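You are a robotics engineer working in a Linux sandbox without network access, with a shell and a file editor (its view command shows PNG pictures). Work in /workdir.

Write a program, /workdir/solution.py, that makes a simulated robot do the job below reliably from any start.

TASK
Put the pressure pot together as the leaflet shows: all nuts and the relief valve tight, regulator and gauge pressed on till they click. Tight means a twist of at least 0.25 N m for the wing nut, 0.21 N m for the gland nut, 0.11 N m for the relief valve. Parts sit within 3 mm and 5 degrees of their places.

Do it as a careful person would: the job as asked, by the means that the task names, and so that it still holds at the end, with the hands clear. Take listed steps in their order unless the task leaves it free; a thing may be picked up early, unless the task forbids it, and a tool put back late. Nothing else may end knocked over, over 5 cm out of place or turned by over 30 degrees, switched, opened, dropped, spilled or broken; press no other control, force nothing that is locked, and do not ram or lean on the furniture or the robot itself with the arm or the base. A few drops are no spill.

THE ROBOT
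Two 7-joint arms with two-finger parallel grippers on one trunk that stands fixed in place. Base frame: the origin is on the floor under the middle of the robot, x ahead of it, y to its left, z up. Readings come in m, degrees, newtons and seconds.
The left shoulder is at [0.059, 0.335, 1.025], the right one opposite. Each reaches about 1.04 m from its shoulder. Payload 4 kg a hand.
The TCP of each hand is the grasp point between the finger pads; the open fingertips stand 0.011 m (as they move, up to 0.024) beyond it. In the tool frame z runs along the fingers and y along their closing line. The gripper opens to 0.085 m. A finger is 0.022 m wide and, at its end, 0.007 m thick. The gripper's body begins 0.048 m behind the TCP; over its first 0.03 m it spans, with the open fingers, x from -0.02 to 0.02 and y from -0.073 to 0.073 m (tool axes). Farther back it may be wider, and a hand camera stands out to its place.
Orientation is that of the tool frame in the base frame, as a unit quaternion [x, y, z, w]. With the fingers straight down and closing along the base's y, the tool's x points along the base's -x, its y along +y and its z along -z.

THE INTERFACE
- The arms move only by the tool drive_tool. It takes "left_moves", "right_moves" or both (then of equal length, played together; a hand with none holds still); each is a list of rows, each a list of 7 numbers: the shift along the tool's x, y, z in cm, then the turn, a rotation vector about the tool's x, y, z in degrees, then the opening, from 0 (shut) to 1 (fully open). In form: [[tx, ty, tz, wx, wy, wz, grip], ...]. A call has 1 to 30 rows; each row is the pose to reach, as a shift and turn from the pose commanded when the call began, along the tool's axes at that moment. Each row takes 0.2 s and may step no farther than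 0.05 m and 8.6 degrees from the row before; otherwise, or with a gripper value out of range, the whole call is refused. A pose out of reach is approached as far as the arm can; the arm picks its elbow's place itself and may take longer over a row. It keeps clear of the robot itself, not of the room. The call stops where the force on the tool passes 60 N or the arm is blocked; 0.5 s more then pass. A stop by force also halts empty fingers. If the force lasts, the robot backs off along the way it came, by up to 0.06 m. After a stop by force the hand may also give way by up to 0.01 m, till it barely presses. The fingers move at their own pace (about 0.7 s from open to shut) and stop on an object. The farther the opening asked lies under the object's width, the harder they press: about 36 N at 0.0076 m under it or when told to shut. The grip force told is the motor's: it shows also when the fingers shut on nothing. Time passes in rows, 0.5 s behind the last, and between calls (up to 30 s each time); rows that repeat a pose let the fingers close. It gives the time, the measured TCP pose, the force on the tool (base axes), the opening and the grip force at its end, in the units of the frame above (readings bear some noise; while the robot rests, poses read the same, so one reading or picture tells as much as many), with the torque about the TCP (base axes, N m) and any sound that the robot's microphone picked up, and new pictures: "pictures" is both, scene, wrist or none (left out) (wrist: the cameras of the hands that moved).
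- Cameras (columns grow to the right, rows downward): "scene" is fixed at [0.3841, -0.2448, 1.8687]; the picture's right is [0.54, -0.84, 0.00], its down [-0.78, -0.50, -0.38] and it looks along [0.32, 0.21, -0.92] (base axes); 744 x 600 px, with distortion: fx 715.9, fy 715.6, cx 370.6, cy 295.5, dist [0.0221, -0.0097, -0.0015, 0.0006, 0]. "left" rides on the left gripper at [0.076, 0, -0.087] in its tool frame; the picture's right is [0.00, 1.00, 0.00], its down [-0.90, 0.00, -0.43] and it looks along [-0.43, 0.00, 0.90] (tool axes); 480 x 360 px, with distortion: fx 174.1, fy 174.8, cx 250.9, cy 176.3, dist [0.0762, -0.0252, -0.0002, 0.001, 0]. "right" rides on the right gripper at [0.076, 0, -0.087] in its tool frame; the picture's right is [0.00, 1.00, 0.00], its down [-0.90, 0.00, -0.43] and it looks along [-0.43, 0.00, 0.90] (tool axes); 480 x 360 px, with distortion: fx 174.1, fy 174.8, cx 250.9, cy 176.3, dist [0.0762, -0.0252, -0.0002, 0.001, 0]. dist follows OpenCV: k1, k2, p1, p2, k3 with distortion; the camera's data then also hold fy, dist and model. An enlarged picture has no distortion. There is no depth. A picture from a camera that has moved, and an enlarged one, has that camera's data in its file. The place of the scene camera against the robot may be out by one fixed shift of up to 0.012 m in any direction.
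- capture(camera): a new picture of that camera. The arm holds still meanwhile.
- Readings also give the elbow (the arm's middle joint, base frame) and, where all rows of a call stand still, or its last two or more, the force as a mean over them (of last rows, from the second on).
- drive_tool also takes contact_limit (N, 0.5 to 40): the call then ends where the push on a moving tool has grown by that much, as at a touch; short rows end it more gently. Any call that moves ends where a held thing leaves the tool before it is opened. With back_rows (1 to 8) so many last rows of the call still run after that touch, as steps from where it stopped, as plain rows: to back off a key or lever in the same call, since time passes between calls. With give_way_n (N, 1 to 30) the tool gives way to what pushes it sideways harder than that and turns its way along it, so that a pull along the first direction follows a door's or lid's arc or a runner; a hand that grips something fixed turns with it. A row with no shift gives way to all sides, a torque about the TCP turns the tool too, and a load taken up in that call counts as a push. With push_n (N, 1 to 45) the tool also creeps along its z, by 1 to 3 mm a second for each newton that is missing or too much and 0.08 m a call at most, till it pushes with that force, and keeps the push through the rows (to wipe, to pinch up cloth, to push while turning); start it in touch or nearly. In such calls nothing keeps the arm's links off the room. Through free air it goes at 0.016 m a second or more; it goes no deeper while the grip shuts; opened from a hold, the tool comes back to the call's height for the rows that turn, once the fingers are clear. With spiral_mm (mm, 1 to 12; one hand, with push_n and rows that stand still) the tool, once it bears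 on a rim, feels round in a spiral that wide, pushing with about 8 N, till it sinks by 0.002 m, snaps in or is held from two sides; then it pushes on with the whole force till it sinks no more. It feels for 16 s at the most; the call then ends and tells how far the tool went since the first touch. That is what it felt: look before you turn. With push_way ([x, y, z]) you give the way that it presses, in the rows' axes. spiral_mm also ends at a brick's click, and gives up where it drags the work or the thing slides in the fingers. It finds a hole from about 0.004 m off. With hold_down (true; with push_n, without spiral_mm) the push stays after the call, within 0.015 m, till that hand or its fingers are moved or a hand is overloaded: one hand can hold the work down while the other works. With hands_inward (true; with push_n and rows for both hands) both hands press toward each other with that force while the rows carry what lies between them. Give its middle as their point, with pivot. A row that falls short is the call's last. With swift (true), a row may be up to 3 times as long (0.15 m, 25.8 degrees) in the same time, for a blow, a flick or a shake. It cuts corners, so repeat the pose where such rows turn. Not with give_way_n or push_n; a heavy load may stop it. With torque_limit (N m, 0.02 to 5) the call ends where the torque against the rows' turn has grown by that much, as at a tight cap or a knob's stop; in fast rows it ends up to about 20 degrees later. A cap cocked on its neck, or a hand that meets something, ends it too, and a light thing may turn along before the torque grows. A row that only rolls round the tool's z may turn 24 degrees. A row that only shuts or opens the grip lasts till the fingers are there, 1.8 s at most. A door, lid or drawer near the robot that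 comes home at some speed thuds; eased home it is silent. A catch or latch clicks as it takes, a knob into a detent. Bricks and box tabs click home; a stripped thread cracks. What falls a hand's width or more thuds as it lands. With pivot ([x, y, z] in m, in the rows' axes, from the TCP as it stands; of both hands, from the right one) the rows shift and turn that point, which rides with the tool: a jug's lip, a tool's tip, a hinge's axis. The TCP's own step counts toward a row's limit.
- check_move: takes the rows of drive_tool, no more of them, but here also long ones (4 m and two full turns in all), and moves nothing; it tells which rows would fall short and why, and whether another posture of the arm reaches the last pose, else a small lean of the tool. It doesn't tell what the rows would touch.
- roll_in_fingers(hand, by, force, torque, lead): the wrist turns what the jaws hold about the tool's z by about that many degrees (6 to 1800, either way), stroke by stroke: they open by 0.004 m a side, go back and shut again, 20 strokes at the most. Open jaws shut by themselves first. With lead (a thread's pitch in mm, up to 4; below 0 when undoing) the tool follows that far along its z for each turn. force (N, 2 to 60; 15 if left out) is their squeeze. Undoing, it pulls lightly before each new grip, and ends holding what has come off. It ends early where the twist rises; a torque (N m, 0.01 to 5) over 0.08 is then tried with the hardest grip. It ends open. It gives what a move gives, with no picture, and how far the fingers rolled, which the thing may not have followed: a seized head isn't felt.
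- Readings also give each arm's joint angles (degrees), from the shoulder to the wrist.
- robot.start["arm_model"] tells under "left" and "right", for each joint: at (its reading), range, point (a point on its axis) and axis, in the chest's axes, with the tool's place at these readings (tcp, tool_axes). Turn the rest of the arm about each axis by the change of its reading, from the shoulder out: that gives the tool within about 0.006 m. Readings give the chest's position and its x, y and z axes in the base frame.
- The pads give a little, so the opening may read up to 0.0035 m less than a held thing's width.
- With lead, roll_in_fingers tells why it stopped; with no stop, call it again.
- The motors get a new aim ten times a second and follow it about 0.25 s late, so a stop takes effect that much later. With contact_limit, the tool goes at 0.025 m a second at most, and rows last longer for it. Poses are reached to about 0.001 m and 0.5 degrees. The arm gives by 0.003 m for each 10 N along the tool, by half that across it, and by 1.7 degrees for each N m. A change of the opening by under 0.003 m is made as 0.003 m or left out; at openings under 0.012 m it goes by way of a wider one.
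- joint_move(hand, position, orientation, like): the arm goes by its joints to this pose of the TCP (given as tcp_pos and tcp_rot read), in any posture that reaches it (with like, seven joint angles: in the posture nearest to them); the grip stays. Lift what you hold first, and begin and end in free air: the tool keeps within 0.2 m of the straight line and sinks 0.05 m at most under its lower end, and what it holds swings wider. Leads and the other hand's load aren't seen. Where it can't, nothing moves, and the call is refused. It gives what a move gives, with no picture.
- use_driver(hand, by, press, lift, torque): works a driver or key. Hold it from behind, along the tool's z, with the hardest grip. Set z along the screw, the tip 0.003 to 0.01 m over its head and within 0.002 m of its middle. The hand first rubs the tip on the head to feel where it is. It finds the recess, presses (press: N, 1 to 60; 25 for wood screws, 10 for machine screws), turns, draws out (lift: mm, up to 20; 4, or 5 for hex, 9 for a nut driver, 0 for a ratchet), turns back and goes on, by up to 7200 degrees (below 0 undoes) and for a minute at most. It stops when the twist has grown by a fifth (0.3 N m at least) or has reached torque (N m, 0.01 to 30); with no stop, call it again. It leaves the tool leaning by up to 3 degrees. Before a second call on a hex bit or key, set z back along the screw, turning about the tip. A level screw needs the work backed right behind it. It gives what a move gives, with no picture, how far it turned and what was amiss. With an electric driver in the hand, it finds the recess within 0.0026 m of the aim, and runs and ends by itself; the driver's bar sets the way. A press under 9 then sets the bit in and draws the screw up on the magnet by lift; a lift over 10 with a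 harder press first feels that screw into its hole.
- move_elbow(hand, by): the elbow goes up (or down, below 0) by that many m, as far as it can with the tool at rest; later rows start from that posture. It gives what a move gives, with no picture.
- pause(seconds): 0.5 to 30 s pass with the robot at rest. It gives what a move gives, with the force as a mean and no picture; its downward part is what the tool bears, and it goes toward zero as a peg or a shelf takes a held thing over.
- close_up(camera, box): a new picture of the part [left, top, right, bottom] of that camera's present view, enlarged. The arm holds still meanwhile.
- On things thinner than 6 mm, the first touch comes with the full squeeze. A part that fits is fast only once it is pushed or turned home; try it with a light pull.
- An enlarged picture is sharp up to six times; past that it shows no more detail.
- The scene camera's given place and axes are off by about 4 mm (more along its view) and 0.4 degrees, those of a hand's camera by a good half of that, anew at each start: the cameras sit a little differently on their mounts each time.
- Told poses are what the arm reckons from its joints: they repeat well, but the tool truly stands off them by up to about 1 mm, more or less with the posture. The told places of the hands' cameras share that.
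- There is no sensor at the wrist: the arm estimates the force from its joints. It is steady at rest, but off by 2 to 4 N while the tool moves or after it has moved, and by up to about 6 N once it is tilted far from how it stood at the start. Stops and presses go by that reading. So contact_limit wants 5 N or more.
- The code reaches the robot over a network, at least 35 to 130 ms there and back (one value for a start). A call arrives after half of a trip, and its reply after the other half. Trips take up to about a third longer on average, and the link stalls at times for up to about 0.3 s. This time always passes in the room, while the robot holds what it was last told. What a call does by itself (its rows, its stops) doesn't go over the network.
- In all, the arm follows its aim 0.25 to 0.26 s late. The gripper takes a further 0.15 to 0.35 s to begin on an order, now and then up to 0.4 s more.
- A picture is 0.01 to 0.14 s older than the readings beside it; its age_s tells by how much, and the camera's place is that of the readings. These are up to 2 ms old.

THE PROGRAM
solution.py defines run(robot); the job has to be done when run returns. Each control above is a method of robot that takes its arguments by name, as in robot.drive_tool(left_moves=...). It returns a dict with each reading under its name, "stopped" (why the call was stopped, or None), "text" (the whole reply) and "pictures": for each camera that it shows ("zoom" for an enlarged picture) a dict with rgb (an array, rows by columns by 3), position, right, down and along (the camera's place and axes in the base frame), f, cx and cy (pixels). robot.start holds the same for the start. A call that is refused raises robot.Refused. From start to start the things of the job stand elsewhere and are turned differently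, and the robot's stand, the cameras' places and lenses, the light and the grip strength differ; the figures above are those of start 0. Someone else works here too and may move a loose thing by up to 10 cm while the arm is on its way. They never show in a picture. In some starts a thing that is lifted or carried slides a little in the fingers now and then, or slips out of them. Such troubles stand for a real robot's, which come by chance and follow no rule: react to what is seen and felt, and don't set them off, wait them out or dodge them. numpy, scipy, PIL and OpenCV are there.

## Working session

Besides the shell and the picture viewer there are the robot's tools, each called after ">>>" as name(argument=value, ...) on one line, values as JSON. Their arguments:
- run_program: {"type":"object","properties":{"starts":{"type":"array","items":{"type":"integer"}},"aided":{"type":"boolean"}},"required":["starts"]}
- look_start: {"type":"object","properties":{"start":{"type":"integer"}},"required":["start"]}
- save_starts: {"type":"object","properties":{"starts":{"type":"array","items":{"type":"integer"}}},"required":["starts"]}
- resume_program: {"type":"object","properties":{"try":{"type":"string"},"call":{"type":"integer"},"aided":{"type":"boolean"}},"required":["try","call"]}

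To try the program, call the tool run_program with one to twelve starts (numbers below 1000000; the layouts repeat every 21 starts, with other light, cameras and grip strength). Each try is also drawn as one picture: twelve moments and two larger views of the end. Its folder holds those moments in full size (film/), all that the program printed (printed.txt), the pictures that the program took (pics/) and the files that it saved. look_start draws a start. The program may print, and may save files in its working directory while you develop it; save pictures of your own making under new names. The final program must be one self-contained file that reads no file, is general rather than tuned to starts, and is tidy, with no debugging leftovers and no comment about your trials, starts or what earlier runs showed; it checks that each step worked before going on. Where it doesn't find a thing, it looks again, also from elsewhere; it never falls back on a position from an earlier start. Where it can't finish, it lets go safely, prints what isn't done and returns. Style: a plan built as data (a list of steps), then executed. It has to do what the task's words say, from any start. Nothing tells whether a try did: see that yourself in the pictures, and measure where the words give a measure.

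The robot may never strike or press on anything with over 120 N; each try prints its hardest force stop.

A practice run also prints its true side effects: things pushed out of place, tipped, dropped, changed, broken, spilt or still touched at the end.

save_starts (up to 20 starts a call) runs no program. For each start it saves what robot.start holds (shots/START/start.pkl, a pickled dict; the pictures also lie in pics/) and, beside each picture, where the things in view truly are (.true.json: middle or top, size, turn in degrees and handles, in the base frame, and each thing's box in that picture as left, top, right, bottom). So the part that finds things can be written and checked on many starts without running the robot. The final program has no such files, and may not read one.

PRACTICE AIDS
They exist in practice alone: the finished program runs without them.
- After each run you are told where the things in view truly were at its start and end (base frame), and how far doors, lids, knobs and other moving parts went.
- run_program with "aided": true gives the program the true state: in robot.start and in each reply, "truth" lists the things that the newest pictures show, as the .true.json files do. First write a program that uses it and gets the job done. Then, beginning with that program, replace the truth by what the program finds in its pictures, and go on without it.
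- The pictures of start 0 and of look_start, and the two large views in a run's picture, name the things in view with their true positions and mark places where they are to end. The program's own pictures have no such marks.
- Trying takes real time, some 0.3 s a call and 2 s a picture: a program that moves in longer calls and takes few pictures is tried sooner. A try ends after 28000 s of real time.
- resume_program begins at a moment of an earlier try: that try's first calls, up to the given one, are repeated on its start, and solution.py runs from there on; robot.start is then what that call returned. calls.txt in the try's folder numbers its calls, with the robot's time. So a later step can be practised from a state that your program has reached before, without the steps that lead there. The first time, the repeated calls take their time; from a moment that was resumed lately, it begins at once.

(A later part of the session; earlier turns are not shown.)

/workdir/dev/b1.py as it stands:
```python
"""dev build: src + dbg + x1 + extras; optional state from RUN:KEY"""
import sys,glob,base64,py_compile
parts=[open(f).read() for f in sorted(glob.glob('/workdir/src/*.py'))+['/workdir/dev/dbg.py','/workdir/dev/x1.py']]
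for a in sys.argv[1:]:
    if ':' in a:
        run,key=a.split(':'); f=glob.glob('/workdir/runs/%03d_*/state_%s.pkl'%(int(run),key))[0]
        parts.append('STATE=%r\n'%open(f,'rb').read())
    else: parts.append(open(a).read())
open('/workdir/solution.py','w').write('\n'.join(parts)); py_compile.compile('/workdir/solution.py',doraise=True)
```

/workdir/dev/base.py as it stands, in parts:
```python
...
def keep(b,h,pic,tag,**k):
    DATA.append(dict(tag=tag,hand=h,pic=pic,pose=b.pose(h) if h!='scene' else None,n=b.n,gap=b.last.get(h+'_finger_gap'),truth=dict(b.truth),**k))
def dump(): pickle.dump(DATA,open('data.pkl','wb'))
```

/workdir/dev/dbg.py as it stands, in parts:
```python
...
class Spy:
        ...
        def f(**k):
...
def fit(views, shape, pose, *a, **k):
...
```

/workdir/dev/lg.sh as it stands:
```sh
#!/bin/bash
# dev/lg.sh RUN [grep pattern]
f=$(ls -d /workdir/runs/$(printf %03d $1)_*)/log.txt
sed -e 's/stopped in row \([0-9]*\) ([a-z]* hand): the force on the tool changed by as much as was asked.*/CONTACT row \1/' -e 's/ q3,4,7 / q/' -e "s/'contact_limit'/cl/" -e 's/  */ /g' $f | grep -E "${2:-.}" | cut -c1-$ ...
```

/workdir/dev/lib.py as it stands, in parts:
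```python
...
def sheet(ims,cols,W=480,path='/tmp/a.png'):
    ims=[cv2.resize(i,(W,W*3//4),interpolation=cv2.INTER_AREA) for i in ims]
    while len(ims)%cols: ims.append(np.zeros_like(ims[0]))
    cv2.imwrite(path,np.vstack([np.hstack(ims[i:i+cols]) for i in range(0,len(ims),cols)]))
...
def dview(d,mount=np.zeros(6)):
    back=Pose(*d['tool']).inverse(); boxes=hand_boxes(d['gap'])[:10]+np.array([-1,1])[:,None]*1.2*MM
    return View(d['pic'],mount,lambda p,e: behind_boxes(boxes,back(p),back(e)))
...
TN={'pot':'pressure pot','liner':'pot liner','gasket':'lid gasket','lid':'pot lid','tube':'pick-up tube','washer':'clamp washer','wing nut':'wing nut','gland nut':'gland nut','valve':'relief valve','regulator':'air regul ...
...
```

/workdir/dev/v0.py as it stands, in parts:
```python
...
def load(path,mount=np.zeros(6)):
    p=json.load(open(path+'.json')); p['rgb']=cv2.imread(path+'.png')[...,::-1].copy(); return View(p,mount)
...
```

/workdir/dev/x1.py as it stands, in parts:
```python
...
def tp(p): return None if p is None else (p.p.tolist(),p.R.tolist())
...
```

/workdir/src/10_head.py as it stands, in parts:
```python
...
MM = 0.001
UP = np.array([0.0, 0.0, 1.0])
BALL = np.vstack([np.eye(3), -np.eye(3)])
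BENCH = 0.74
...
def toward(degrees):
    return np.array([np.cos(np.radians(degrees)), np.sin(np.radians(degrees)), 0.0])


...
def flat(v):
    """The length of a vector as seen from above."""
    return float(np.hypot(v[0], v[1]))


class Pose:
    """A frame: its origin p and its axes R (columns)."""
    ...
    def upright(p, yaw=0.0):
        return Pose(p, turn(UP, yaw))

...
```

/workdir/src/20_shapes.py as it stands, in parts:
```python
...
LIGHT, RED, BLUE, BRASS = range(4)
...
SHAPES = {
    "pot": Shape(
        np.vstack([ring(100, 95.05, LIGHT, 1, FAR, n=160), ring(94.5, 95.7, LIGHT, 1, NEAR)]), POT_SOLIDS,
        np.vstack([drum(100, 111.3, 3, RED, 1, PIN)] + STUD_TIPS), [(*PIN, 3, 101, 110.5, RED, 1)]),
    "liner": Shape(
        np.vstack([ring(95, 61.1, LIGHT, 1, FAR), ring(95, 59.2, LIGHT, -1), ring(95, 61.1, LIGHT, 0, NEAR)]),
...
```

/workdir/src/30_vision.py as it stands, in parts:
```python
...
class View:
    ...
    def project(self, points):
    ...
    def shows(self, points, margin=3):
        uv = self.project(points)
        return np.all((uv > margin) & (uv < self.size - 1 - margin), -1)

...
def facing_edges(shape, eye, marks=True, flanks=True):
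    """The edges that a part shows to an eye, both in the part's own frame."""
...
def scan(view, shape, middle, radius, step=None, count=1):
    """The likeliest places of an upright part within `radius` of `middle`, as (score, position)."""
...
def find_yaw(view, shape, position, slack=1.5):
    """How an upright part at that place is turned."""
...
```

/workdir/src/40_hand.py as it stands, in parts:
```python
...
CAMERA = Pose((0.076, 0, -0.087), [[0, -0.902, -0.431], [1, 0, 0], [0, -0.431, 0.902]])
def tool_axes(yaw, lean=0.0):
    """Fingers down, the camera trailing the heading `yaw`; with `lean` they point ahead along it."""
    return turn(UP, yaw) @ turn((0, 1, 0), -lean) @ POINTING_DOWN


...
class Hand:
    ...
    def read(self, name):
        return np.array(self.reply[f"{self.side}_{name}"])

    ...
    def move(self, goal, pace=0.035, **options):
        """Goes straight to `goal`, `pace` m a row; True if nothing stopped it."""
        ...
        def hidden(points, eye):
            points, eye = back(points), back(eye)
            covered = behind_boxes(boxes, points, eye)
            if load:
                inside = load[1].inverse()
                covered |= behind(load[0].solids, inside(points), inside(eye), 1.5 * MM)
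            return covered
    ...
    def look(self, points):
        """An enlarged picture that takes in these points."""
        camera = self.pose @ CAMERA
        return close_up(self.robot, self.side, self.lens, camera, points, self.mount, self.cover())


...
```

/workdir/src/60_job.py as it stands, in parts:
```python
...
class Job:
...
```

```bash
cd /workdir && dev/lg.sh 19 'ST |stopped|heard|^\[|state' 100 | sed 's/None//g;s/ST hand//' | awk 'NR%4==0 || NR>40'
```

```text
  6.1 aim 6.2 M -0.10 -121.0 [0.859, 0.895] -89.0  
  -33.7 aim -33.8 M -0.05 -161.0 [0.859, 0.895] -89.0  
  16.3 aim 16.2 M -0.10 159.0 [0.859, 0.895] -89.0  
  -23.7 aim -23.8 M -0.04 120.0 [0.859, 0.895] -89.0  
  26.3 aim 26.2 M -0.05 80.0 [0.859, 0.895] -89.0  
  -13.8 aim -13.8 M -0.14 40.0 [0.859, 0.895] -89.0  
  36.4 aim 36.2 M -0.03 0.0 [0.858, 0.894] -89.0  
  -3.7 aim -3.8 M -0.05 -40.0 [0.858, 0.894] -89.0  
  -43.4 aim -43.8 M 0.01 -79.0 [0.858, 0.894] -89.0  
  6.7 aim 6.2 M 0.07 -82.0 [0.858, 0.894] -89.0  
  -3.3 aim -3.8 M 0.06 -82.0 [0.858, 0.894] -89.0  
  -13.4 aim -13.8 M 0.14 -82.0 [0.858, 0.894] -89.0  
  -23.5 aim -23.8 M 0.25 -82.0 [0.858, 0.894] -89.0  
  -33.6 aim -33.8 M 0.08 -82.0 [0.858, 0.894] -89.0  
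  -43.8 aim -43.8 M -0.07 -82.0 [0.858, 0.894] -89.0  
  36.9 aim 36.2 M 0.19 -83.0 [0.858, 0.894] -89.0  
  26.5 aim 26.2 M 0.01 -83.0 [0.858, 0.894] -89.0  
  16.6 aim 16.2 M 0.09 -83.0 [0.858, 0.894] -89.0  
  6.5 aim 6.2 M 0.08 -83.0 [0.858, 0.894] -89.0  
  -3.3 aim -3.8 M 0.14 -83.0 [0.858, 0.894] -89.0  
  -13.3 aim -13.8 M 0.08 -83.0 [0.858, 0.894] -89.0  
  -23.2 aim -23.8 M 0.06 -83.0 [0.858, 0.894] -89.0  
  -33.4 aim -33.8 M -0.01 -83.0 [0.858, 0.894] -89.0  
  -43.7 aim -43.8 M 0.01 -83.0 [0.858, 0.894] -89.0  
  36.9 aim 36.2 M 0.17 -83.0 [0.858, 0.894] -89.0  
  26.2 aim 26.2 M 0.06 -83.0 [0.858, 0.894] -89.0  
  16.6 aim 16.2 M 0.22 -83.0 [0.858, 0.894] -89.0  
  6.4 aim 6.2 M 0.02 -83.0 [0.858, 0.894] -89.0  
  -3.6 aim -3.8 M 0.12 -83.0 [0.858, 0.894] -89.0  
  -13.4 aim -13.8 M 0.19 -83.0 [0.858, 0.894] -89.0  
  -23.5 aim -23.8 M 0.09 -83.0 [0.858, 0.894] -89.0  
  -33.5 aim -33.8 M 0.17 -83.0 [0.858, 0.894] -89.0  
  -43.4 aim -43.8 M 0.05 -83.0 [0.858, 0.894] -89.0  
  36.8 aim 36.2 M 0.29 -83.0 [0.858, 0.894] -89.0  
  26.3 aim 26.2 M 0.04 -83.0 [0.858, 0.894] -89.0  
  16.6 aim 16.2 M 0.30 -83.0 [0.858, 0.894] -89.0  
  6.3 aim 6.2 M 0.00 -83.0 [0.858, 0.894] -89.0  
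  -3.2 aim -3.8 M -0.06 -83.0 [0.858, 0.894] -89.0  
  -13.4 aim -13.8 M 0.13 -83.0 [0.858, 0.894] -89.0  
  -23.5 aim -23.8 M 0.06 -83.0 [0.858, 0.894] -89.0  
  -33.5 aim -33.8 M 0.11 -83.0 [0.858, 0.894] -89.0  
  -43.6 aim -43.8 M -0.03 -83.0 [0.858, 0.894] -89.0  
```

```bash
cd /workdir
cat > /tmp/x9.py <<'EOF'
def run(robot):
    robot=Spy(robot); job=Job(robot); data=[]
    for hand in job.hands:
        s=1 if hand.side=='left' else -1
        R=tool_axes(180,-25.5)
        hand.move(Pose(np.array([0.62,0.24*s,BENCH+0.42])-R@CAMERA.p,R),pace=0.045)
    for hand in job.hands:
        s=1 if hand.side=='left' else -1
        boxes=[((0.72,0.22*s),(0.27,0.36))]+[((x,y*s),(0.14,0.17)) for x in (0.60,0.84) for y in (0.13,0.41)]
        for (x,y),(a,b) in boxes:
            hand.look(np.array([(x+i*a,y+j*b,BENCH) for i in (1,-1) for j in (1,-1)]))
            data.append((hand.side,tp(hand.pose),hand.gap,{k:(v.tolist() if isinstance(v,np.ndarray) and k!='rgb' else v) for k,v in robot.last.items() if k!='rgb'},cv2.imencode('.png',robot.last['rgb'])[1].tobytes()))
    pickle.dump((data,robot.truth),open('data.pkl','wb'),2)
EOF
python3 dev/b1.py /tmp/x9.py
```

```text
(no output)
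```

>>> run_program(starts=[8,10,13,31,2,17], aided=true)

```text
start 8: the program ran to its end; ended at 15 s after 14 calls; force stops 0; side effects: none; picture: runs/020_start8/film.png
truly, at the start (base frame, m): pressure pot middle [0.743, -0.023, 0.803], turned -87.0 degrees; pot liner middle [0.768, -0.204, 0.787], turned -87.0 degrees; lid gasket middle [0.787, -0.411, 0.754], turned -67.0 degrees; pot lid middle [0.747, 0.299, 0.757], turned -93.0 degrees; pick-up tube middle [0.579, 0.296, 0.824], turned -92.0 degrees; clamp washer middle [0.527, -0.168, 0.758], turned -88.0 degrees; clamp washer middle [0.529, -0.233, 0.758], turned -88.0 degrees; clamp washer middle [0.531, -0.298, 0.758], turned -88.0 degrees; wing nut middle [0.582, -0.166, 0.758], turned -88.0 degrees; wing nut middle [0.584, -0.231, 0.758], turned -88.0 degrees; wing nut middle [0.586, -0.296, 0.758], turned -88.0 degrees; gland nut middle [0.576, 0.233, 0.756], turned -92.0 degrees; relief valve middle [0.574, 0.181, 0.766], turned -92.0 degrees; air regulator middle [0.572, 0.132, 0.777], turned -92.0 degrees; air gauge middle [0.569, 0.066, 0.766], turned -92.0 degrees; fittings block middle [0.574, 0.176, 0.762], turned -92.0 degrees
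truly, at the end (base frame, m): pressure pot middle [0.743, -0.023, 0.803], turned -87.0 degrees; pot liner middle [0.768, -0.204, 0.787], turned -87.0 degrees; lid gasket middle [0.787, -0.411, 0.754], turned -67.0 degrees; pot lid middle [0.747, 0.299, 0.757], turned -93.0 degrees; pick-up tube middle [0.579, 0.296, 0.824], turned -92.0 degrees; clamp washer middle [0.527, -0.168, 0.758], turned -88.0 degrees; clamp washer middle [0.529, -0.233, 0.758], turned -88.0 degrees; clamp washer middle [0.531, -0.298, 0.758], turned -88.0 degrees; wing nut middle [0.582, -0.166, 0.758], turned -88.0 degrees; wing nut middle [0.584, -0.231, 0.758], turned -88.0 degrees; wing nut middle [0.586, -0.296, 0.758], turned -88.0 degrees; gland nut middle [0.576, 0.233, 0.756], turned -92.0 degrees; relief valve middle [0.574, 0.181, 0.766], turned -92.0 degrees; air regulator middle [0.572, 0.132, 0.777], turned -92.0 degrees; air gauge middle [0.569, 0.066, 0.766], turned -92.0 degrees; fittings block middle [0.574, 0.176, 0.762], turned -92.0 degrees

start 10: the program ran to its end; ended at 15 s after 14 calls; force stops 0; side effects: none; picture: runs/020_start10/film.png
truly, at the start (base frame, m): pressure pot middle [0.753, 0.031, 0.803], turned -83.0 degrees; pot liner middle [0.754, -0.217, 0.787], turned -90.0 degrees; lid gasket middle [0.797, -0.394, 0.754], turned -94.0 degrees; pot lid middle [0.763, 0.289, 0.757], turned -91.0 degrees; pick-up tube middle [0.546, 0.333, 0.824], turned -91.0 degrees; clamp washer middle [0.577, -0.196, 0.758], turned -88.0 degrees; clamp washer middle [0.58, -0.261, 0.758], turned -88.0 degrees; clamp washer middle [0.582, -0.326, 0.758], turned -88.0 degrees; wing nut middle [0.632, -0.194, 0.758], turned -88.0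 degrees; wing nut middle [0.635, -0.259, 0.758], turned -88.0 degrees; wing nut middle [0.637, -0.324, 0.758], turned -88.0 degrees; gland nut middle [0.544, 0.27, 0.756], turned -91.0 degrees; relief valve middle [0.543, 0.218, 0.766], turned -91.0 degrees; air regulator middle [0.542, 0.169, 0.777], turned -91.0 degrees; air gauge middle [0.54, 0.103, 0.766], turned -91.0 degrees; fittings block middle [0.543, 0.213, 0.762], turned -91.0 degrees
truly, at the end (base frame, m): pressure pot middle [0.753, 0.031, 0.803], turned -83.0 degrees; pot liner middle [0.754, -0.217, 0.787], turned -90.0 degrees; lid gasket middle [0.797, -0.394, 0.754], turned -94.0 degrees; pot lid middle [0.763, 0.289, 0.757], turned -91.0 degrees; pick-up tube middle [0.546, 0.333, 0.824], turned -91.0 degrees; clamp washer middle [0.577, -0.196, 0.758], turned -88.0 degrees; clamp washer middle [0.58, -0.261, 0.758], turned -88.0 degrees; clamp washer middle [0.582, -0.326, 0.758], turned -88.0 degrees; wing nut middle [0.632, -0.194, 0.758], turned -88.0 degrees; wing nut middle [0.635, -0.259, 0.758], turned -88.0 degrees; wing nut middle [0.637, -0.324, 0.758], turned -88.0 degrees; gland nut middle [0.544, 0.27, 0.756], turned -91.0 degrees; relief valve middle [0.543, 0.218, 0.766], turned -91.0 degrees; air regulator middle [0.542, 0.169, 0.777], turned -91.0 degrees; air gauge middle [0.54, 0.103, 0.766], turned -91.0 degrees; fittings block middle [0.543, 0.213, 0.762], turned -91.0 degrees

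start 13: the program ran to its end; ended at 15 s after 14 calls; force stops 0; side effects: none; picture: runs/020_start13/film.png
truly, at the start (base frame, m): pressure pot middle [0.748, -0.004, 0.803], turned -84.0 degrees; pot liner middle [0.784, -0.206, 0.787], turned -117.0 degrees; lid gasket middle [0.722, -0.424, 0.754], turned -92.0 degrees; pot lid middle [0.762, 0.254, 0.757], turned -94.0 degrees; pick-up tube middle [0.575, 0.328, 0.824], turned -93.0 degrees; clamp washer middle [0.542, -0.183, 0.758], turned -92.0 degrees; clamp washer middle [0.539, -0.248, 0.758], turned -92.0 degrees; clamp washer middle [0.537, -0.313, 0.758], turned -92.0 degrees; wing nut middle [0.597, -0.186, 0.758], turned -92.0 degrees; wing nut middle [0.594, -0.251, 0.758], turned -92.0 degrees; wing nut middle [0.591, -0.316, 0.758], turned -92.0 degrees; gland nut middle [0.572, 0.265, 0.756], turned -93.0 degrees; relief valve middle [0.569, 0.213, 0.766], turned -93.0 degrees; air regulator middle [0.567, 0.165, 0.777], turned -93.0 degrees; air gauge middle [0.564, 0.098, 0.766], turned -93.0 degrees; fittings block middle [0.569, 0.208, 0.762], turned -93.0 degrees
truly, at the end (base frame, m): pressure pot middle [0.748, -0.004, 0.803], turned -84.0 degrees; pot liner middle [0.784, -0.206, 0.787], turned -117.0 degrees; lid gasket middle [0.722, -0.424, 0.754], turned -92.0 degrees; pot lid middle [0.762, 0.254, 0.757], turned -94.0 degrees; pick-up tube middle [0.575, 0.328, 0.824], turned -93.0 degrees; clamp washer middle [0.542, -0.183, 0.758], turned -92.0 degrees; clamp washer middle [0.539, -0.248, 0.758], turned -92.0 degrees; clamp washer middle [0.537, -0.313, 0.758], turned -92.0 degrees; wing nut middle [0.597, -0.186, 0.758], turned -92.0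 degrees; wing nut middle [0.594, -0.251, 0.758], turned -92.0 degrees; wing nut middle [0.591, -0.316, 0.758], turned -92.0 degrees; gland nut middle [0.572, 0.265, 0.756], turned -93.0 degrees; relief valve middle [0.569, 0.213, 0.766], turned -93.0 degrees; air regulator middle [0.567, 0.165, 0.777], turned -93.0 degrees; air gauge middle [0.564, 0.098, 0.766], turned -93.0 degrees; fittings block middle [0.569, 0.208, 0.762], turned -93.0 degrees

start 31: the program ran to its end; ended at 15 s after 14 calls; force stops 0; side effects: none; picture: runs/020_start31/film.png
truly, at the start (base frame, m): pressure pot middle [0.753, 0.031, 0.803], turned -83.0 degrees; pot liner middle [0.754, -0.217, 0.787], turned -90.0 degrees; lid gasket middle [0.797, -0.394, 0.754], turned -94.0 degrees; pot lid middle [0.763, 0.289, 0.757], turned -91.0 degrees; pick-up tube middle [0.546, 0.333, 0.824], turned -91.0 degrees; clamp washer middle [0.577, -0.196, 0.758], turned -88.0 degrees; clamp washer middle [0.58, -0.261, 0.758], turned -88.0 degrees; clamp washer middle [0.582, -0.326, 0.758], turned -88.0 degrees; wing nut middle [0.632, -0.194, 0.758], turned -88.0 degrees; wing nut middle [0.635, -0.259, 0.758], turned -88.0 degrees; wing nut middle [0.637, -0.324, 0.758], turned -88.0 degrees; gland nut middle [0.544, 0.27, 0.756], turned -91.0 degrees; relief valve middle [0.543, 0.218, 0.766], turned -91.0 degrees; air regulator middle [0.542, 0.169, 0.777], turned -91.0 degrees; air gauge middle [0.54, 0.103, 0.766], turned -91.0 degrees; nut board middle [0.608, -0.26, 0.748], turned -88.0 degrees
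truly, at the end (base frame, m): pressure pot middle [0.753, 0.031, 0.803], turned -83.0 degrees; pot liner middle [0.754, -0.217, 0.787], turned -90.0 degrees; lid gasket middle [0.797, -0.394, 0.754], turned -94.0 degrees; pot lid middle [0.763, 0.289, 0.757], turned -91.0 degrees; pick-up tube middle [0.546, 0.333, 0.824], turned -91.0 degrees; clamp washer middle [0.577, -0.196, 0.758], turned -88.0 degrees; clamp washer middle [0.58, -0.261, 0.758], turned -88.0 degrees; clamp washer middle [0.582, -0.326, 0.758], turned -88.0 degrees; wing nut middle [0.632, -0.194, 0.758], turned -88.0 degrees; wing nut middle [0.635, -0.259, 0.758], turned -88.0 degrees; wing nut middle [0.637, -0.324, 0.758], turned -88.0 degrees; gland nut middle [0.544, 0.27, 0.756], turned -91.0 degrees; relief valve middle [0.543, 0.218, 0.766], turned -91.0 degrees; air regulator middle [0.542, 0.169, 0.777], turned -91.0 degrees; air gauge middle [0.54, 0.103, 0.766], turned -91.0 degrees; fittings block middle [0.543, 0.213, 0.762], turned -91.0 degrees

start 2: the program ran to its end; ended at 14 s after 14 calls; force stops 0; side effects: none; picture: runs/020_start2/film.png
truly, at the start (base frame, m): pressure pot middle [0.684, -0.013, 0.803], turned -80.0 degrees; pot liner middle [0.776, -0.209, 0.787], turned -93.0 degrees; lid gasket middle [0.811, -0.389, 0.754], turned -100.0 degrees; pot lid middle [0.774, 0.227, 0.757], turned -79.0 degrees; pick-up tube middle [0.598, 0.385, 0.824], turned -104.0 degrees; clamp washer middle [0.555, -0.216, 0.758], turned -98.0 degrees; clamp washer middle [0.546, -0.281, 0.758], turned -98.0 degrees; clamp washer middle [0.537, -0.345, 0.758], turned -98.0 degrees; wing nut middle [0.609, -0.224, 0.758], turned -98.0 degrees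; wing nut middle [0.6, -0.288, 0.758], turned -98.0 degrees; wing nut middle [0.591, -0.353, 0.758], turned -98.0 degrees; gland nut middle [0.583, 0.324, 0.756], turned -104.0 degrees; relief valve middle [0.571, 0.274, 0.766], turned -104.0 degrees; air regulator middle [0.559, 0.226, 0.777], turned -104.0 degrees; air gauge middle [0.543, 0.162, 0.766], turned -104.0 degrees; fittings block middle [0.569, 0.269, 0.762], turned -104.0 degrees
truly, at the end (base frame, m): pressure pot middle [0.684, -0.013, 0.803], turned -80.0 degrees; pot liner middle [0.776, -0.209, 0.787], turned -93.0 degrees; lid gasket middle [0.811, -0.389, 0.754], turned -100.0 degrees; pot lid middle [0.774, 0.227, 0.757], turned -79.0 degrees; pick-up tube middle [0.598, 0.385, 0.824], turned -104.0 degrees; clamp washer middle [0.555, -0.216, 0.758], turned -98.0 degrees; clamp washer middle [0.546, -0.281, 0.758], turned -98.0 degrees; clamp washer middle [0.537, -0.345, 0.758], turned -98.0 degrees; wing nut middle [0.609, -0.224, 0.758], turned -98.0 degrees; wing nut middle [0.6, -0.288, 0.758], turned -98.0 degrees; wing nut middle [0.591, -0.353, 0.758], turned -98.0 degrees; gland nut middle [0.583, 0.324, 0.756], turned -104.0 degrees; relief valve middle [0.571, 0.274, 0.766], turned -104.0 degrees; air regulator middle [0.559, 0.226, 0.777], turned -104.0 degrees; air gauge middle [0.543, 0.162, 0.766], turned -104.0 degrees; fittings block middle [0.569, 0.269, 0.762], turned -104.0 degrees

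start 17: the program ran to its end; ended at 15 s after 14 calls; force stops 0; side effects: none; picture: runs/020_start17/film.png
truly, at the start (base frame, m): pressure pot middle [0.764, 0.017, 0.803], turned -93.0 degrees; pot liner middle [0.869, -0.199, 0.787], turned -75.0 degrees; lid gasket middle [0.748, -0.393, 0.754], turned -87.0 degrees; pot lid middle [0.764, 0.289, 0.757], turned -104.0 degrees; pick-up tube middle [0.584, 0.376, 0.824], turned -90.0 degrees; clamp washer middle [0.543, -0.2, 0.758], turned -83.0 degrees; clamp washer middle [0.551, -0.264, 0.758], turned -83.0 degrees; clamp washer middle [0.56, -0.329, 0.758], turned -83.0 degrees; wing nut middle [0.598, -0.193, 0.758], turned -83.0 degrees; wing nut middle [0.606, -0.257, 0.758], turned -83.0 degrees; wing nut middle [0.614, -0.322, 0.758], turned -83.0 degrees; gland nut middle [0.583, 0.313, 0.756], turned -90.0 degrees; relief valve middle [0.583, 0.261, 0.766], turned -90.0 degrees; air regulator middle [0.583, 0.213, 0.777], turned -90.0 degrees; air gauge middle [0.583, 0.146, 0.766], turned -90.0 degrees; nut board middle [0.579, -0.261, 0.748], turned -83.0 degrees
truly, at the end (base frame, m): pressure pot middle [0.764, 0.017, 0.803], turned -93.0 degrees; pot liner middle [0.869, -0.199, 0.787], turned -75.0 degrees; lid gasket middle [0.748, -0.393, 0.754], turned -87.0 degrees; pot lid middle [0.764, 0.289, 0.757], turned -104.0 degrees; pick-up tube middle [0.584, 0.376, 0.824], turned -90.0 degrees; clamp washer middle [0.543, -0.2, 0.758], turned -83.0 degrees; clamp washer middle [0.551, -0.264, 0.758], turned -83.0 degrees; clamp washer middle [0.56, -0.329, 0.758], turned -83.0 degrees; wing nut middle [0.598, -0.193, 0.758], turned -83.0 degrees;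 wing nut middle [0.606, -0.257, 0.758], turned -83.0 degrees; wing nut middle [0.614, -0.322, 0.758], turned -83.0 degrees; gland nut middle [0.583, 0.313, 0.756], turned -90.0 degrees; relief valve middle [0.583, 0.261, 0.766], turned -90.0 degrees; air regulator middle [0.583, 0.213, 0.777], turned -90.0 degrees; air gauge middle [0.583, 0.146, 0.766], turned -90.0 degrees; fittings block middle [0.583, 0.256, 0.762], turned -90.0 degrees
```

```bash
cd /workdir; ls runs | tail -7; cat dev/lib.py | head -60
```

```text
019_start5
020_start10
020_start13
020_start17
020_start2
020_start31
020_start8
import glob,json,pickle,sys,time
from scipy.optimize import least_squares
for _f in sorted(glob.glob('/workdir/src/*.py')): exec(compile(open(_f).read(),_f,'exec'))
np.set_printoptions(suppress=True, precision=4, linewidth=200)
def loadpic(path):
    p=json.load(open(path+'.json')); p['rgb']=cv2.imread(path+'.png')[...,::-1].copy(); return p
def overlay(view,shape,pose,text='',k=1,im=None,marks=True):
    if im is None: im=cv2.resize(np.ascontiguousarray(view.rgb[...,::-1]),None,fx=k,fy=k,interpolation=cv2.INTER_CUBIC)
    e=seen_edges(view,shape,pose)
    for u in view.project(pose(e[:,:3])): cv2.circle(im,tuple(int(round(((c+0.5)*k-0.5)*16)) for c in u),12,(255,0,255),-1,cv2.LINE_AA,4)
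    cv2.putText(im,text,(4,16),0,0.5,(0,255,255),1)
    return im
def sheet(ims,cols,W=480,path='/tmp/a.png'):
    ims=[cv2.resize(i,(W,W*3//4),interpolation=cv2.INTER_AREA) for i in ims]
    while len(ims)%cols: ims.append(np.zeros_like(ims[0]))
    cv2.imwrite(path,np.vstack([np.hstack(ims[i:i+cols]) for i in range(0,len(ims),cols)]))
def ps(p): return '(%.1f %.1f %.1f) yaw %.1f tilt %.1f'%(*(p.p*1000),p.yaw,p.tilt)
def ring_stats(view,shape,pose,reach=1.5*MM,marks=False):
    e=seen_edges(view,shape,pose)
    miss,sl,clear,pix=edge_misses(view,e,pose,reach,pose.R)
    P=pose(e[:,:3]); uv=view.project(P); _,n,_,_=steps_across(view,e,pose,2)
    per=np.sum((view.project(pose(e[:,:3]+1e-4*e[:,6:9]))-uv)*n,1)/0.1
    key=np.round(np.column_stack([e[:,2]/MM,np.hypot(e[:,0],e[:,1])/MM,e[:,11]]),1); out=[]
    for k in np.unique(key,axis=0):
        m=np.all(key==k,1)
        if m.sum()>5:
            d=(miss/per)[m]; out.append('z%.1f r%.1f s%d n%d: %+.2f±%.2f c%.2f'%(*k,m.sum(),np.median(d),1.48*np.median(abs(d-np.median(d))),clear[m].mean()))
    return ' | '.join(out)
def unwrap(view,pose,z,r0,r1,k=12,W=900,marks=(),at=(0,0)):
    a=np.linspace(0,2*np.pi,W,endpoint=False); r=np.arange(r1,r0,-1/k)
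    P=np.stack([r[:,None]*np.cos(a)+at[0],r[:,None]*np.sin(a)+at[1],np.full((len(r),W),z)],-1)*MM
    uv=view.project(pose(P)).astype(np.float32); im=cv2.remap(np.ascontiguousarray(view.rgb[...,::-1]),uv[...,0],uv[...,1],cv2.INTER_CUBIC)
    for m in marks: im[int((r1-m)*k),::6]=(255,0,255)
    im[-2:]=0
    return im
def dview(d,mount=np.zeros(6)):
    back=Pose(*d['tool']).inverse(); boxes=hand_boxes(d['gap'])[:10]+np.array([-1,1])[:,None]*1.2*MM
    return View(d['pic'],mount,lambda p,e: behind_boxes(boxes,back(p),back(e)))
def bundle(views,make,x0,sig,solids,iters=(3,2,1,0.6,0.4),verbose=True):
    """make(x)->(mount,pose,edges). numeric bundle"""
    x=np.array(x0,float); sig=np.array(sig,float)
    for reach in iters:
        mount,pose,E=make(x); found=[]
        for v in views:
            v.remount(mount); eye=pose.inverse()(v.eye)
            fac=np.sum(unit(eye-E[:,:3])*E[:,6:9],1); keep=(E[:,11]==ALL)|(E[:,11]*fac>0)
            P=pose(E[:,:3]); keep&=~behind(solids,E[:,:3],eye,-0.7*MM)&v.shows(P)
            if v.hidden: keep&=~v.hidden(P,v.eye)
            if keep.sum()<3: continue
            miss,sl,clear,pix=edge_misses(v,E[keep],pose,reach*MM,np.eye(3)); uv,n,_,_=steps_across(v,E[keep],pose,2)
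            found.append((v,keep,uv+n*miss[:,None],n,clear,pix))
        def res(x):
            mount,pose,E=make(x); out=[]
            for v,keep,uv,n,clear,pix in found:
                v.remount(mount); out.append(np.sum((v.project(pose(E[keep,:3]))-uv)*n,1)*pix/MM*np.sqrt(clear))
            return out
        r=least_squares(lambda y:np.r_[np.concatenate(res(y))/max(0.15,0.2*reach)*0.4,(y-x0)/sig],x,x_scale=sig,loss='soft_l1',f_scale=0.5,max_nfev=8); x=r.x
    if verbose: print('per view rms',np.round([1.48*np.median(abs(o)) for o in res(x)],2))
    return x
TN={'pot':'pressure pot','liner':'pot liner','gasket':'lid gasket','lid':'pot lid','tube':'pick-up tube','washer':'clamp washer','wing nut':'wing nut','gland nut':'gland nut','valve':'relief valve','regulator':'air regulator','gauge':'air gauge','board':'nut board','block':'fittings block'}
```

```bash
cd /workdir && cat > dev/sv.py <<'EOF'
exec(open('/workdir/dev/lib.py').read())
def load_survey(run):
    data,tr=pickle.load(open(run+'/data.pkl','rb')); out=[]
    for side,tool,gap,pic,png in data:
        pic=dict(pic); pic['rgb']=cv2.imdecode(np.frombuffer(png,np.uint8),1)
        out.append(dview(dict(tool=tool,gap=gap,pic=pic)))
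    T=[]
    for k,n in TN.items():
        if k in SHAPES:
            for t in tr.get(n,[]):
                p=np.array(t['centre']); p[2]=t['foot_top_z'][0]; yaw=t['yaw']+90
                if k=='regulator': p-=toward(yaw+90)*0.0065
                T.append((k,Pose.upright(p,yaw)))
    return out,T
EOF
python3 - <<'EOF'
exec(open('/workdir/dev/sv.py').read())
V,T=load_survey('/workdir/runs/020_start8')
print([v.rgb.shape for v in V][:2],[round(v.f[0]) for v in V])
sheet([np.ascontiguousarray(v.rgb[...,::-1]) for v in V],4,400)
EOF
```

```text
[(358, 480, 3), (358, 480, 3)] [273, 492, 494, 503, 504, 274, 493, 494, 501, 509]
```

View /tmp/a.png

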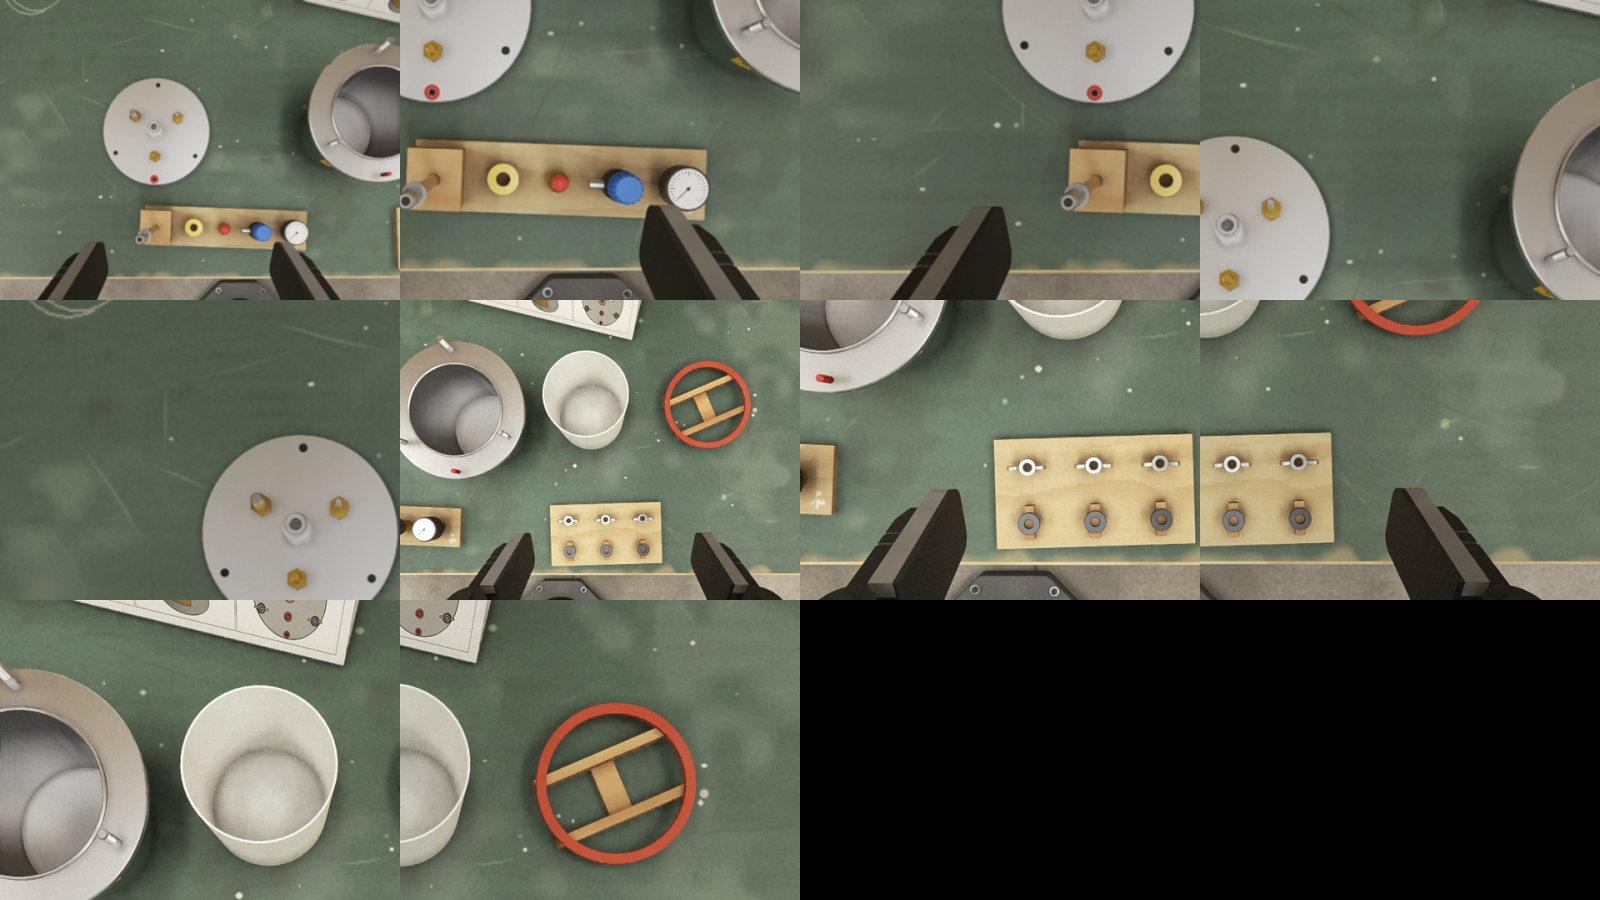

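```bash
cd /workdir && cat > /tmp/s1.py <<'EOF'
exec(open('/workdir/dev/sv.py').read())
REST={'pot':0,'liner':0,'lid':0,'gasket':12,'washer':16}
def cands(view,kind):
    shape=SHAPES[kind]; z=BENCH+REST.get(kind,8)*MM; big=shape.radius>0.05; r=0.1 if big else 0.05; out=[]
    for x in np.arange(0.48+r,0.98,2*r):
        for y in np.arange(-0.6+r,0.6,2*r):
            c=np.array([x,y,z])
            if view.shows(c+UP*shape.height+BALL*[r,r,0],0).any():
                out+=scan(view,shape,c,r+0.002,count=3)
    out.sort(key=lambda o:-o[0]); keep=[]
    for s,p in out:
        if all(flat(p-q)>shape.radius for _,q in keep): keep.append((s,p))
    return keep[:6 if kind in('washer','wing nut') else 3]
import collections
R=collections.defaultdict(list)
for run in sorted(glob.glob('/workdir/runs/020_*')):
    V,T=load_survey(run); t0=time.time()
    for kind in TN:
        if kind not in SHAPES: continue
        shape=SHAPES[kind]; big=shape.radius>0.05; C=[]
        for v in (V[0::5] if big else V[1:5]+V[6:]):
            for s,p in cands(v,kind):
                if s<0.1: continue
                yaw=0 if shape.marks is None else find_yaw(v,shape,p)
                f=fit([v],shape,Pose.upright(p,yaw),(0.004,0.004,0.004,0,0,0.1))
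                C.append((s,f.quality,f.edges,f.pose))
        tr=[p for k,p in T if k==kind]
        good=[max([c for c in C if flat(c[3].p-p.p)<0.01],key=lambda c:c[0]*c[1],default=(0,0,0,p)) for p in tr]
        bad=max([c for c in C if all(flat(c[3].p-p.p)>=0.01 for p in tr)],key=lambda c:c[0]*c[1],default=(0,0,0,Pose()))
        near=min(T,key=lambda t:flat(t[1].p-bad[3].p))
        g=min(good,key=lambda c:c[0]*c[1])
        R[kind].append('%.2f/%.2f e%.0f | %.2f/%.2f n%d %s'%(g[0],g[1],max(np.linalg.norm(c[3].p-p.p) for c,p in zip(good,tr))*1000,bad[0],bad[1],bad[2],near[0][:4] if flat(near[1].p-bad[3].p)<0.1 else '-'))
    print(run[-8:],round(time.time()-t0),end='; ')
print()
for k,v in R.items(): print('%-9s'%k,' ;  '.join(v))
EOF
python3 /tmp/s1.py
```

```text
_start10 70; _start13 73; _start17 74; 0_start2 74; _start31 77; 0_start8 73; 
pot       0.93/0.82 e3 | 0.27/0.45 n73 glan ;  0.92/0.88 e6 | 0.30/0.41 n112 glan ;  0.93/0.90 e4 | 0.27/0.37 n108 wash ;  0.97/0.90 e2 | 0.25/0.40 n109 - ;  0.92/0.85 e4 | 0.28/0.44 n108 glan ;  0.94/0.86 e4 | 0.27/0.38 n90 wash
liner     0.57/0.88 e3 | 0.35/0.47 n148 pot ;  0.76/0.91 e6 | 0.40/0.50 n108 gaug ;  0.57/0.82 e4 | 0.28/0.43 n168 pot ;  0.66/0.84 e1 | 0.28/0.46 n240 gask ;  0.69/0.84 e3 | 0.36/0.46 n143 pot ;  0.63/0.83 e4 | 0.29/0.47 n161 pot
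gasket    0.98/0.95 e1 | 0.24/0.27 n240 line ;  0.98/0.97 e6 | 0.31/0.33 n240 line ;  0.98/0.94 e4 | 0.14/0.19 n180 tube ;  0.97/0.95 e3 | 0.25/0.27 n240 line ;  0.97/0.92 e5 | 0.19/0.21 n240 line ;  0.98/0.95 e3 | 0.11/0.63 n17 wing
lid       0.98/0.83 e4 | 0.36/0.25 n262 pot ;  0.98/0.83 e6 | 0.31/0.40 n157 gaug ;  0.99/0.94 e4 | 0.32/0.24 n266 pot ;  0.98/0.95 e5 | 0.42/0.32 n267 pot ;  0.99/0.90 e4 | 0.35/0.31 n189 pot ;  0.98/0.85 e5 | 0.38/0.21 n252 pot
tube      0.40/0.75 e2 | 0.62/0.61 n199 wing ;  0.63/0.72 e3 | 0.62/0.70 n168 wing ;  0.76/0.83 e2 | 0.58/0.59 n167 wing ;  0.76/0.82 e4 | 0.62/0.60 n206 wing ;  0.48/0.76 e3 | 0.65/0.62 n167 wing ;  0.76/0.79 e3 | 0.57/0.63 n168 wing
washer    0.56/0.84 e5 | 0.85/0.75 n42 lid ;  0.00/0.00 e6 | 0.87/0.71 n61 valv ;  0.00/0.00 e6 | 0.86/0.80 n66 valv ;  0.38/0.48 e6 | 0.87/0.78 n65 valv ;  0.49/0.82 e3 | 0.76/0.75 n66 valv ;  0.58/0.91 e5 | 0.78/0.65 n65 valv
wing nut  0.88/0.95 e1 | 0.69/0.47 n143 lid ;  0.87/0.93 e6 | 0.75/0.71 n63 tube ;  0.90/0.89 e5 | 0.81/0.75 n134 tube ;  0.88/0.91 e1 | 0.87/0.62 n120 lid ;  0.87/0.92 e2 | 0.81/0.48 n144 lid ;  0.89/0.92 e4 | 0.83/0.75 n82 tube
gland nut 0.87/0.86 e2 | 0.26/0.40 n151 wash ;  0.86/0.86 e5 | 0.26/0.35 n177 pot ;  0.83/0.90 e3 | 0.31/0.65 n52 regu ;  0.83/0.90 e4 | 0.41/0.62 n89 - ;  0.88/0.90 e2 | 0.28/0.40 n137 wash ;  0.70/0.80 e4 | 0.36/0.43 n93 gaug
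valve     0.69/0.69 e2 | 0.45/0.42 n53 lid ;  0.75/0.64 e4 | 0.42/0.54 n26 lid ;  0.86/0.89 e2 | 0.57/0.68 n34 lid ;  0.92/0.89 e3 | 0.64/0.51 n48 lid ;  0.76/0.76 e3 | 0.49/0.35 n107 lid ;  0.84/0.74 e3 | 0.47/0.94 n15 gaug
regulator 0.91/0.83 e2 | 0.62/0.54 n81 gaug ;  0.89/0.81 e4 | 0.58/0.37 n146 gaug ;  0.94/0.88 e4 | 0.45/0.45 n102 wash ;  0.96/0.90 e4 | 0.41/0.46 n97 - ;  0.91/0.88 e4 | 0.56/0.61 n68 gaug ;  0.89/0.86 e3 | 0.57/0.55 n122 gaug
gauge     0.69/0.86 e2 | 0.36/0.56 n120 wash ;  0.92/0.80 e4 | 0.25/0.84 n24 - ;  0.95/0.93 e3 | 0.45/0.62 n75 regu ;  0.97/0.93 e5 | 0.40/0.56 n98 - ;  0.64/0.95 e3 | 0.36/0.51 n113 wash ;  0.90/0.90 e3 | 0.31/0.70 n38 -
```

```bash
cd /workdir && python3 - <<'EOF'
exec(open('/workdir/dev/sv.py').read())
rows=[]
for run in sorted(glob.glob('/workdir/runs/020_*')):
    V,T=load_survey(run); row=[]
    for k,p in T:
        if k in('washer','wing nut','tube','valve','gland nut'):
            c=p.p+UP*SHAPES[k].height*0.85
            vs=[v for v in V[1:5]+V[6:] if v.shows(c[None],25)[0]]
            v=min(vs,key=lambda v:np.linalg.norm(v.project(c)-v.size/2)) if vs else V[0]
            u=v.project(c); im=cv2.getRectSubPix(np.ascontiguousarray(v.rgb[...,::-1]),(56,56),tuple(map(float,u)))
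            row.append(cv2.resize(im,(150,150),interpolation=cv2.INTER_CUBIC))
    rows.append(np.hstack(row))
cv2.imwrite('/tmp/a.png',np.vstack(rows))
EOF
```

```text
(no output)
```

View /tmp/a.png

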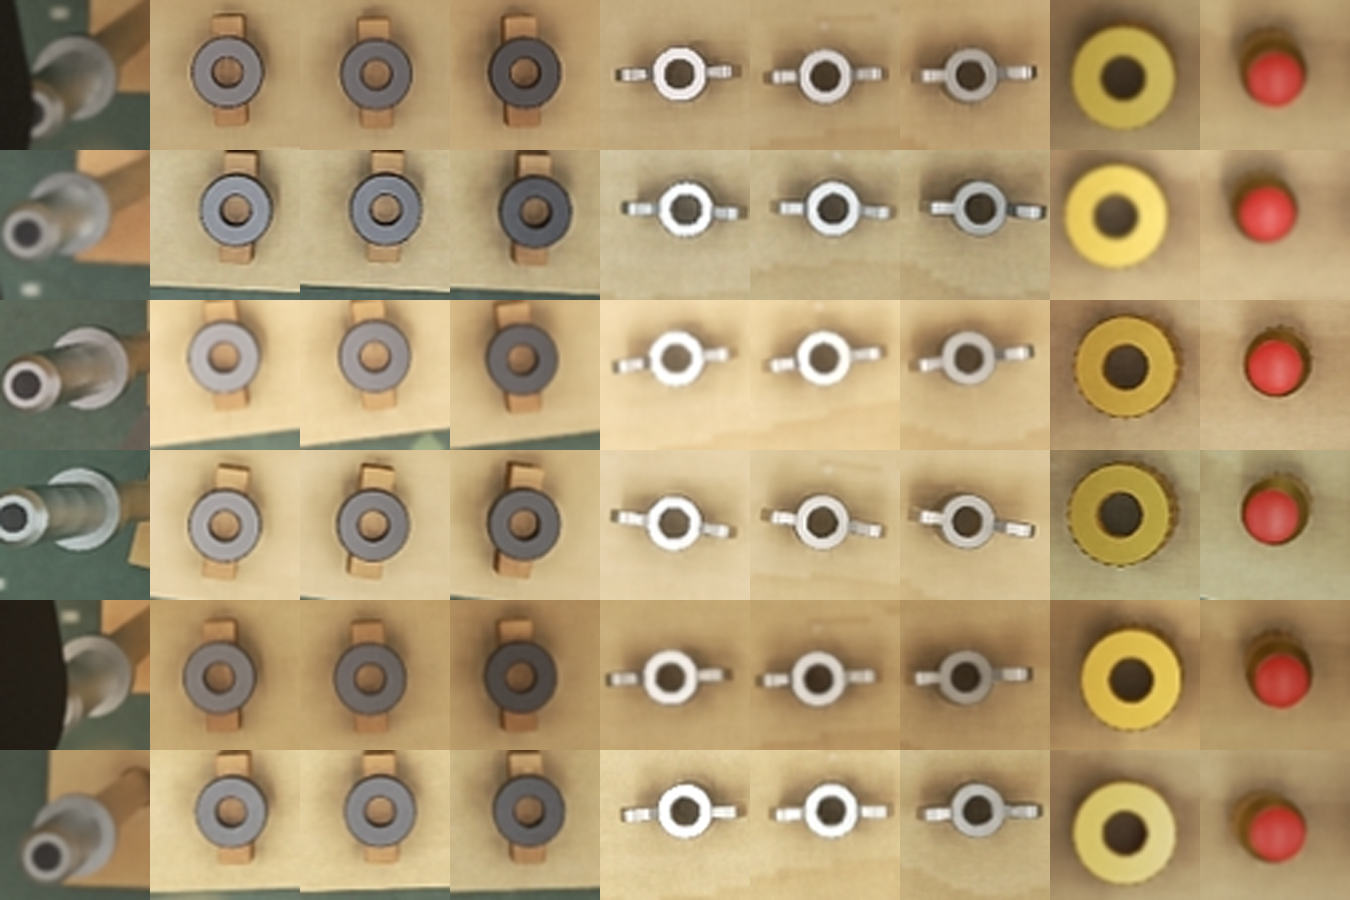

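```bash
cd /workdir && python3 - <<'EOF'
exec(open('/workdir/dev/sv.py').read())
V,T=load_survey('/workdir/runs/020_start17'); sh=SHAPES['washer']
for k,p in T:
    if k=='washer':
        for v in V[6:8]:
            t0=time.time(); s,q=scan(v,sh,p.p,0.052)[0]; t1=time.time()
            print(p.p,round(s,2),np.round((q-p.p)*1000),len(facing_edges(sh,v.eye-p.p)),'%.3f'%(t1-t0), v.hidden(p.p[None],v.eye))
EOF
```

```text
[ 0.543 -0.2    0.756] 0.44 [10. -3.  0.] 66 0.028 [False]
[ 0.543 -0.2    0.756] 0.55 [11. -2.  0.] 66 0.038 [False]
[ 0.551 -0.264  0.756] 0.75 [6. 0. 0.] 65 0.058 [False]
[ 0.551 -0.264  0.756] 0.76 [6. 0. 0.] 65 0.042 [False]
[ 0.56  -0.329  0.756] 0.82 [5. 1. 0.] 66 0.052 [False]
[ 0.56  -0.329  0.756] 0.87 [5. 1. 0.] 66 0.058 [False]
```

```bash
cd /workdir && python3 - <<'EOF'
exec(open('/workdir/dev/lib.py').read())
f=['016_start5/fit004_0','016_start5/fit010_0','017_start5/fit004_0','017_start5/fit010_0','017_start5/fit016_0','017_start5/fit017_0']
sheet([cv2.imread('/workdir/runs/%s.jpg'%n) for n in f],3,480)
EOF
python3 - <<'EOF'
exec(open('/workdir/dev/sv.py').read())
for run in sorted(glob.glob('/workdir/runs/020_*')):
    V,T=load_survey(run); out=[]
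    for v,y in ((V[0],0.25),(V[5],-0.25)):
        x=np.arange(0.43,0.53,0.001); P=np.column_stack([x,0*x+y,0*x+BENCH]); uv=v.project(P)
        g=map_coordinates(v.cues[RED],[uv[:,1],uv[:,0]],order=1); out.append(x[np.argmin(np.diff(gaussian_filter1d(g,1.5)))])
    print(run[-8:],np.round(out,3),end='; ')
EOF
```

```text
_start10 [0.484 0.492]; _start13 [0.489 0.49 ]; _start17 [0.488 0.496]; 0_start2 [0.488 0.492]; _start31 [0.484 0.487]; 0_start8 [0.482 0.492]; 
```

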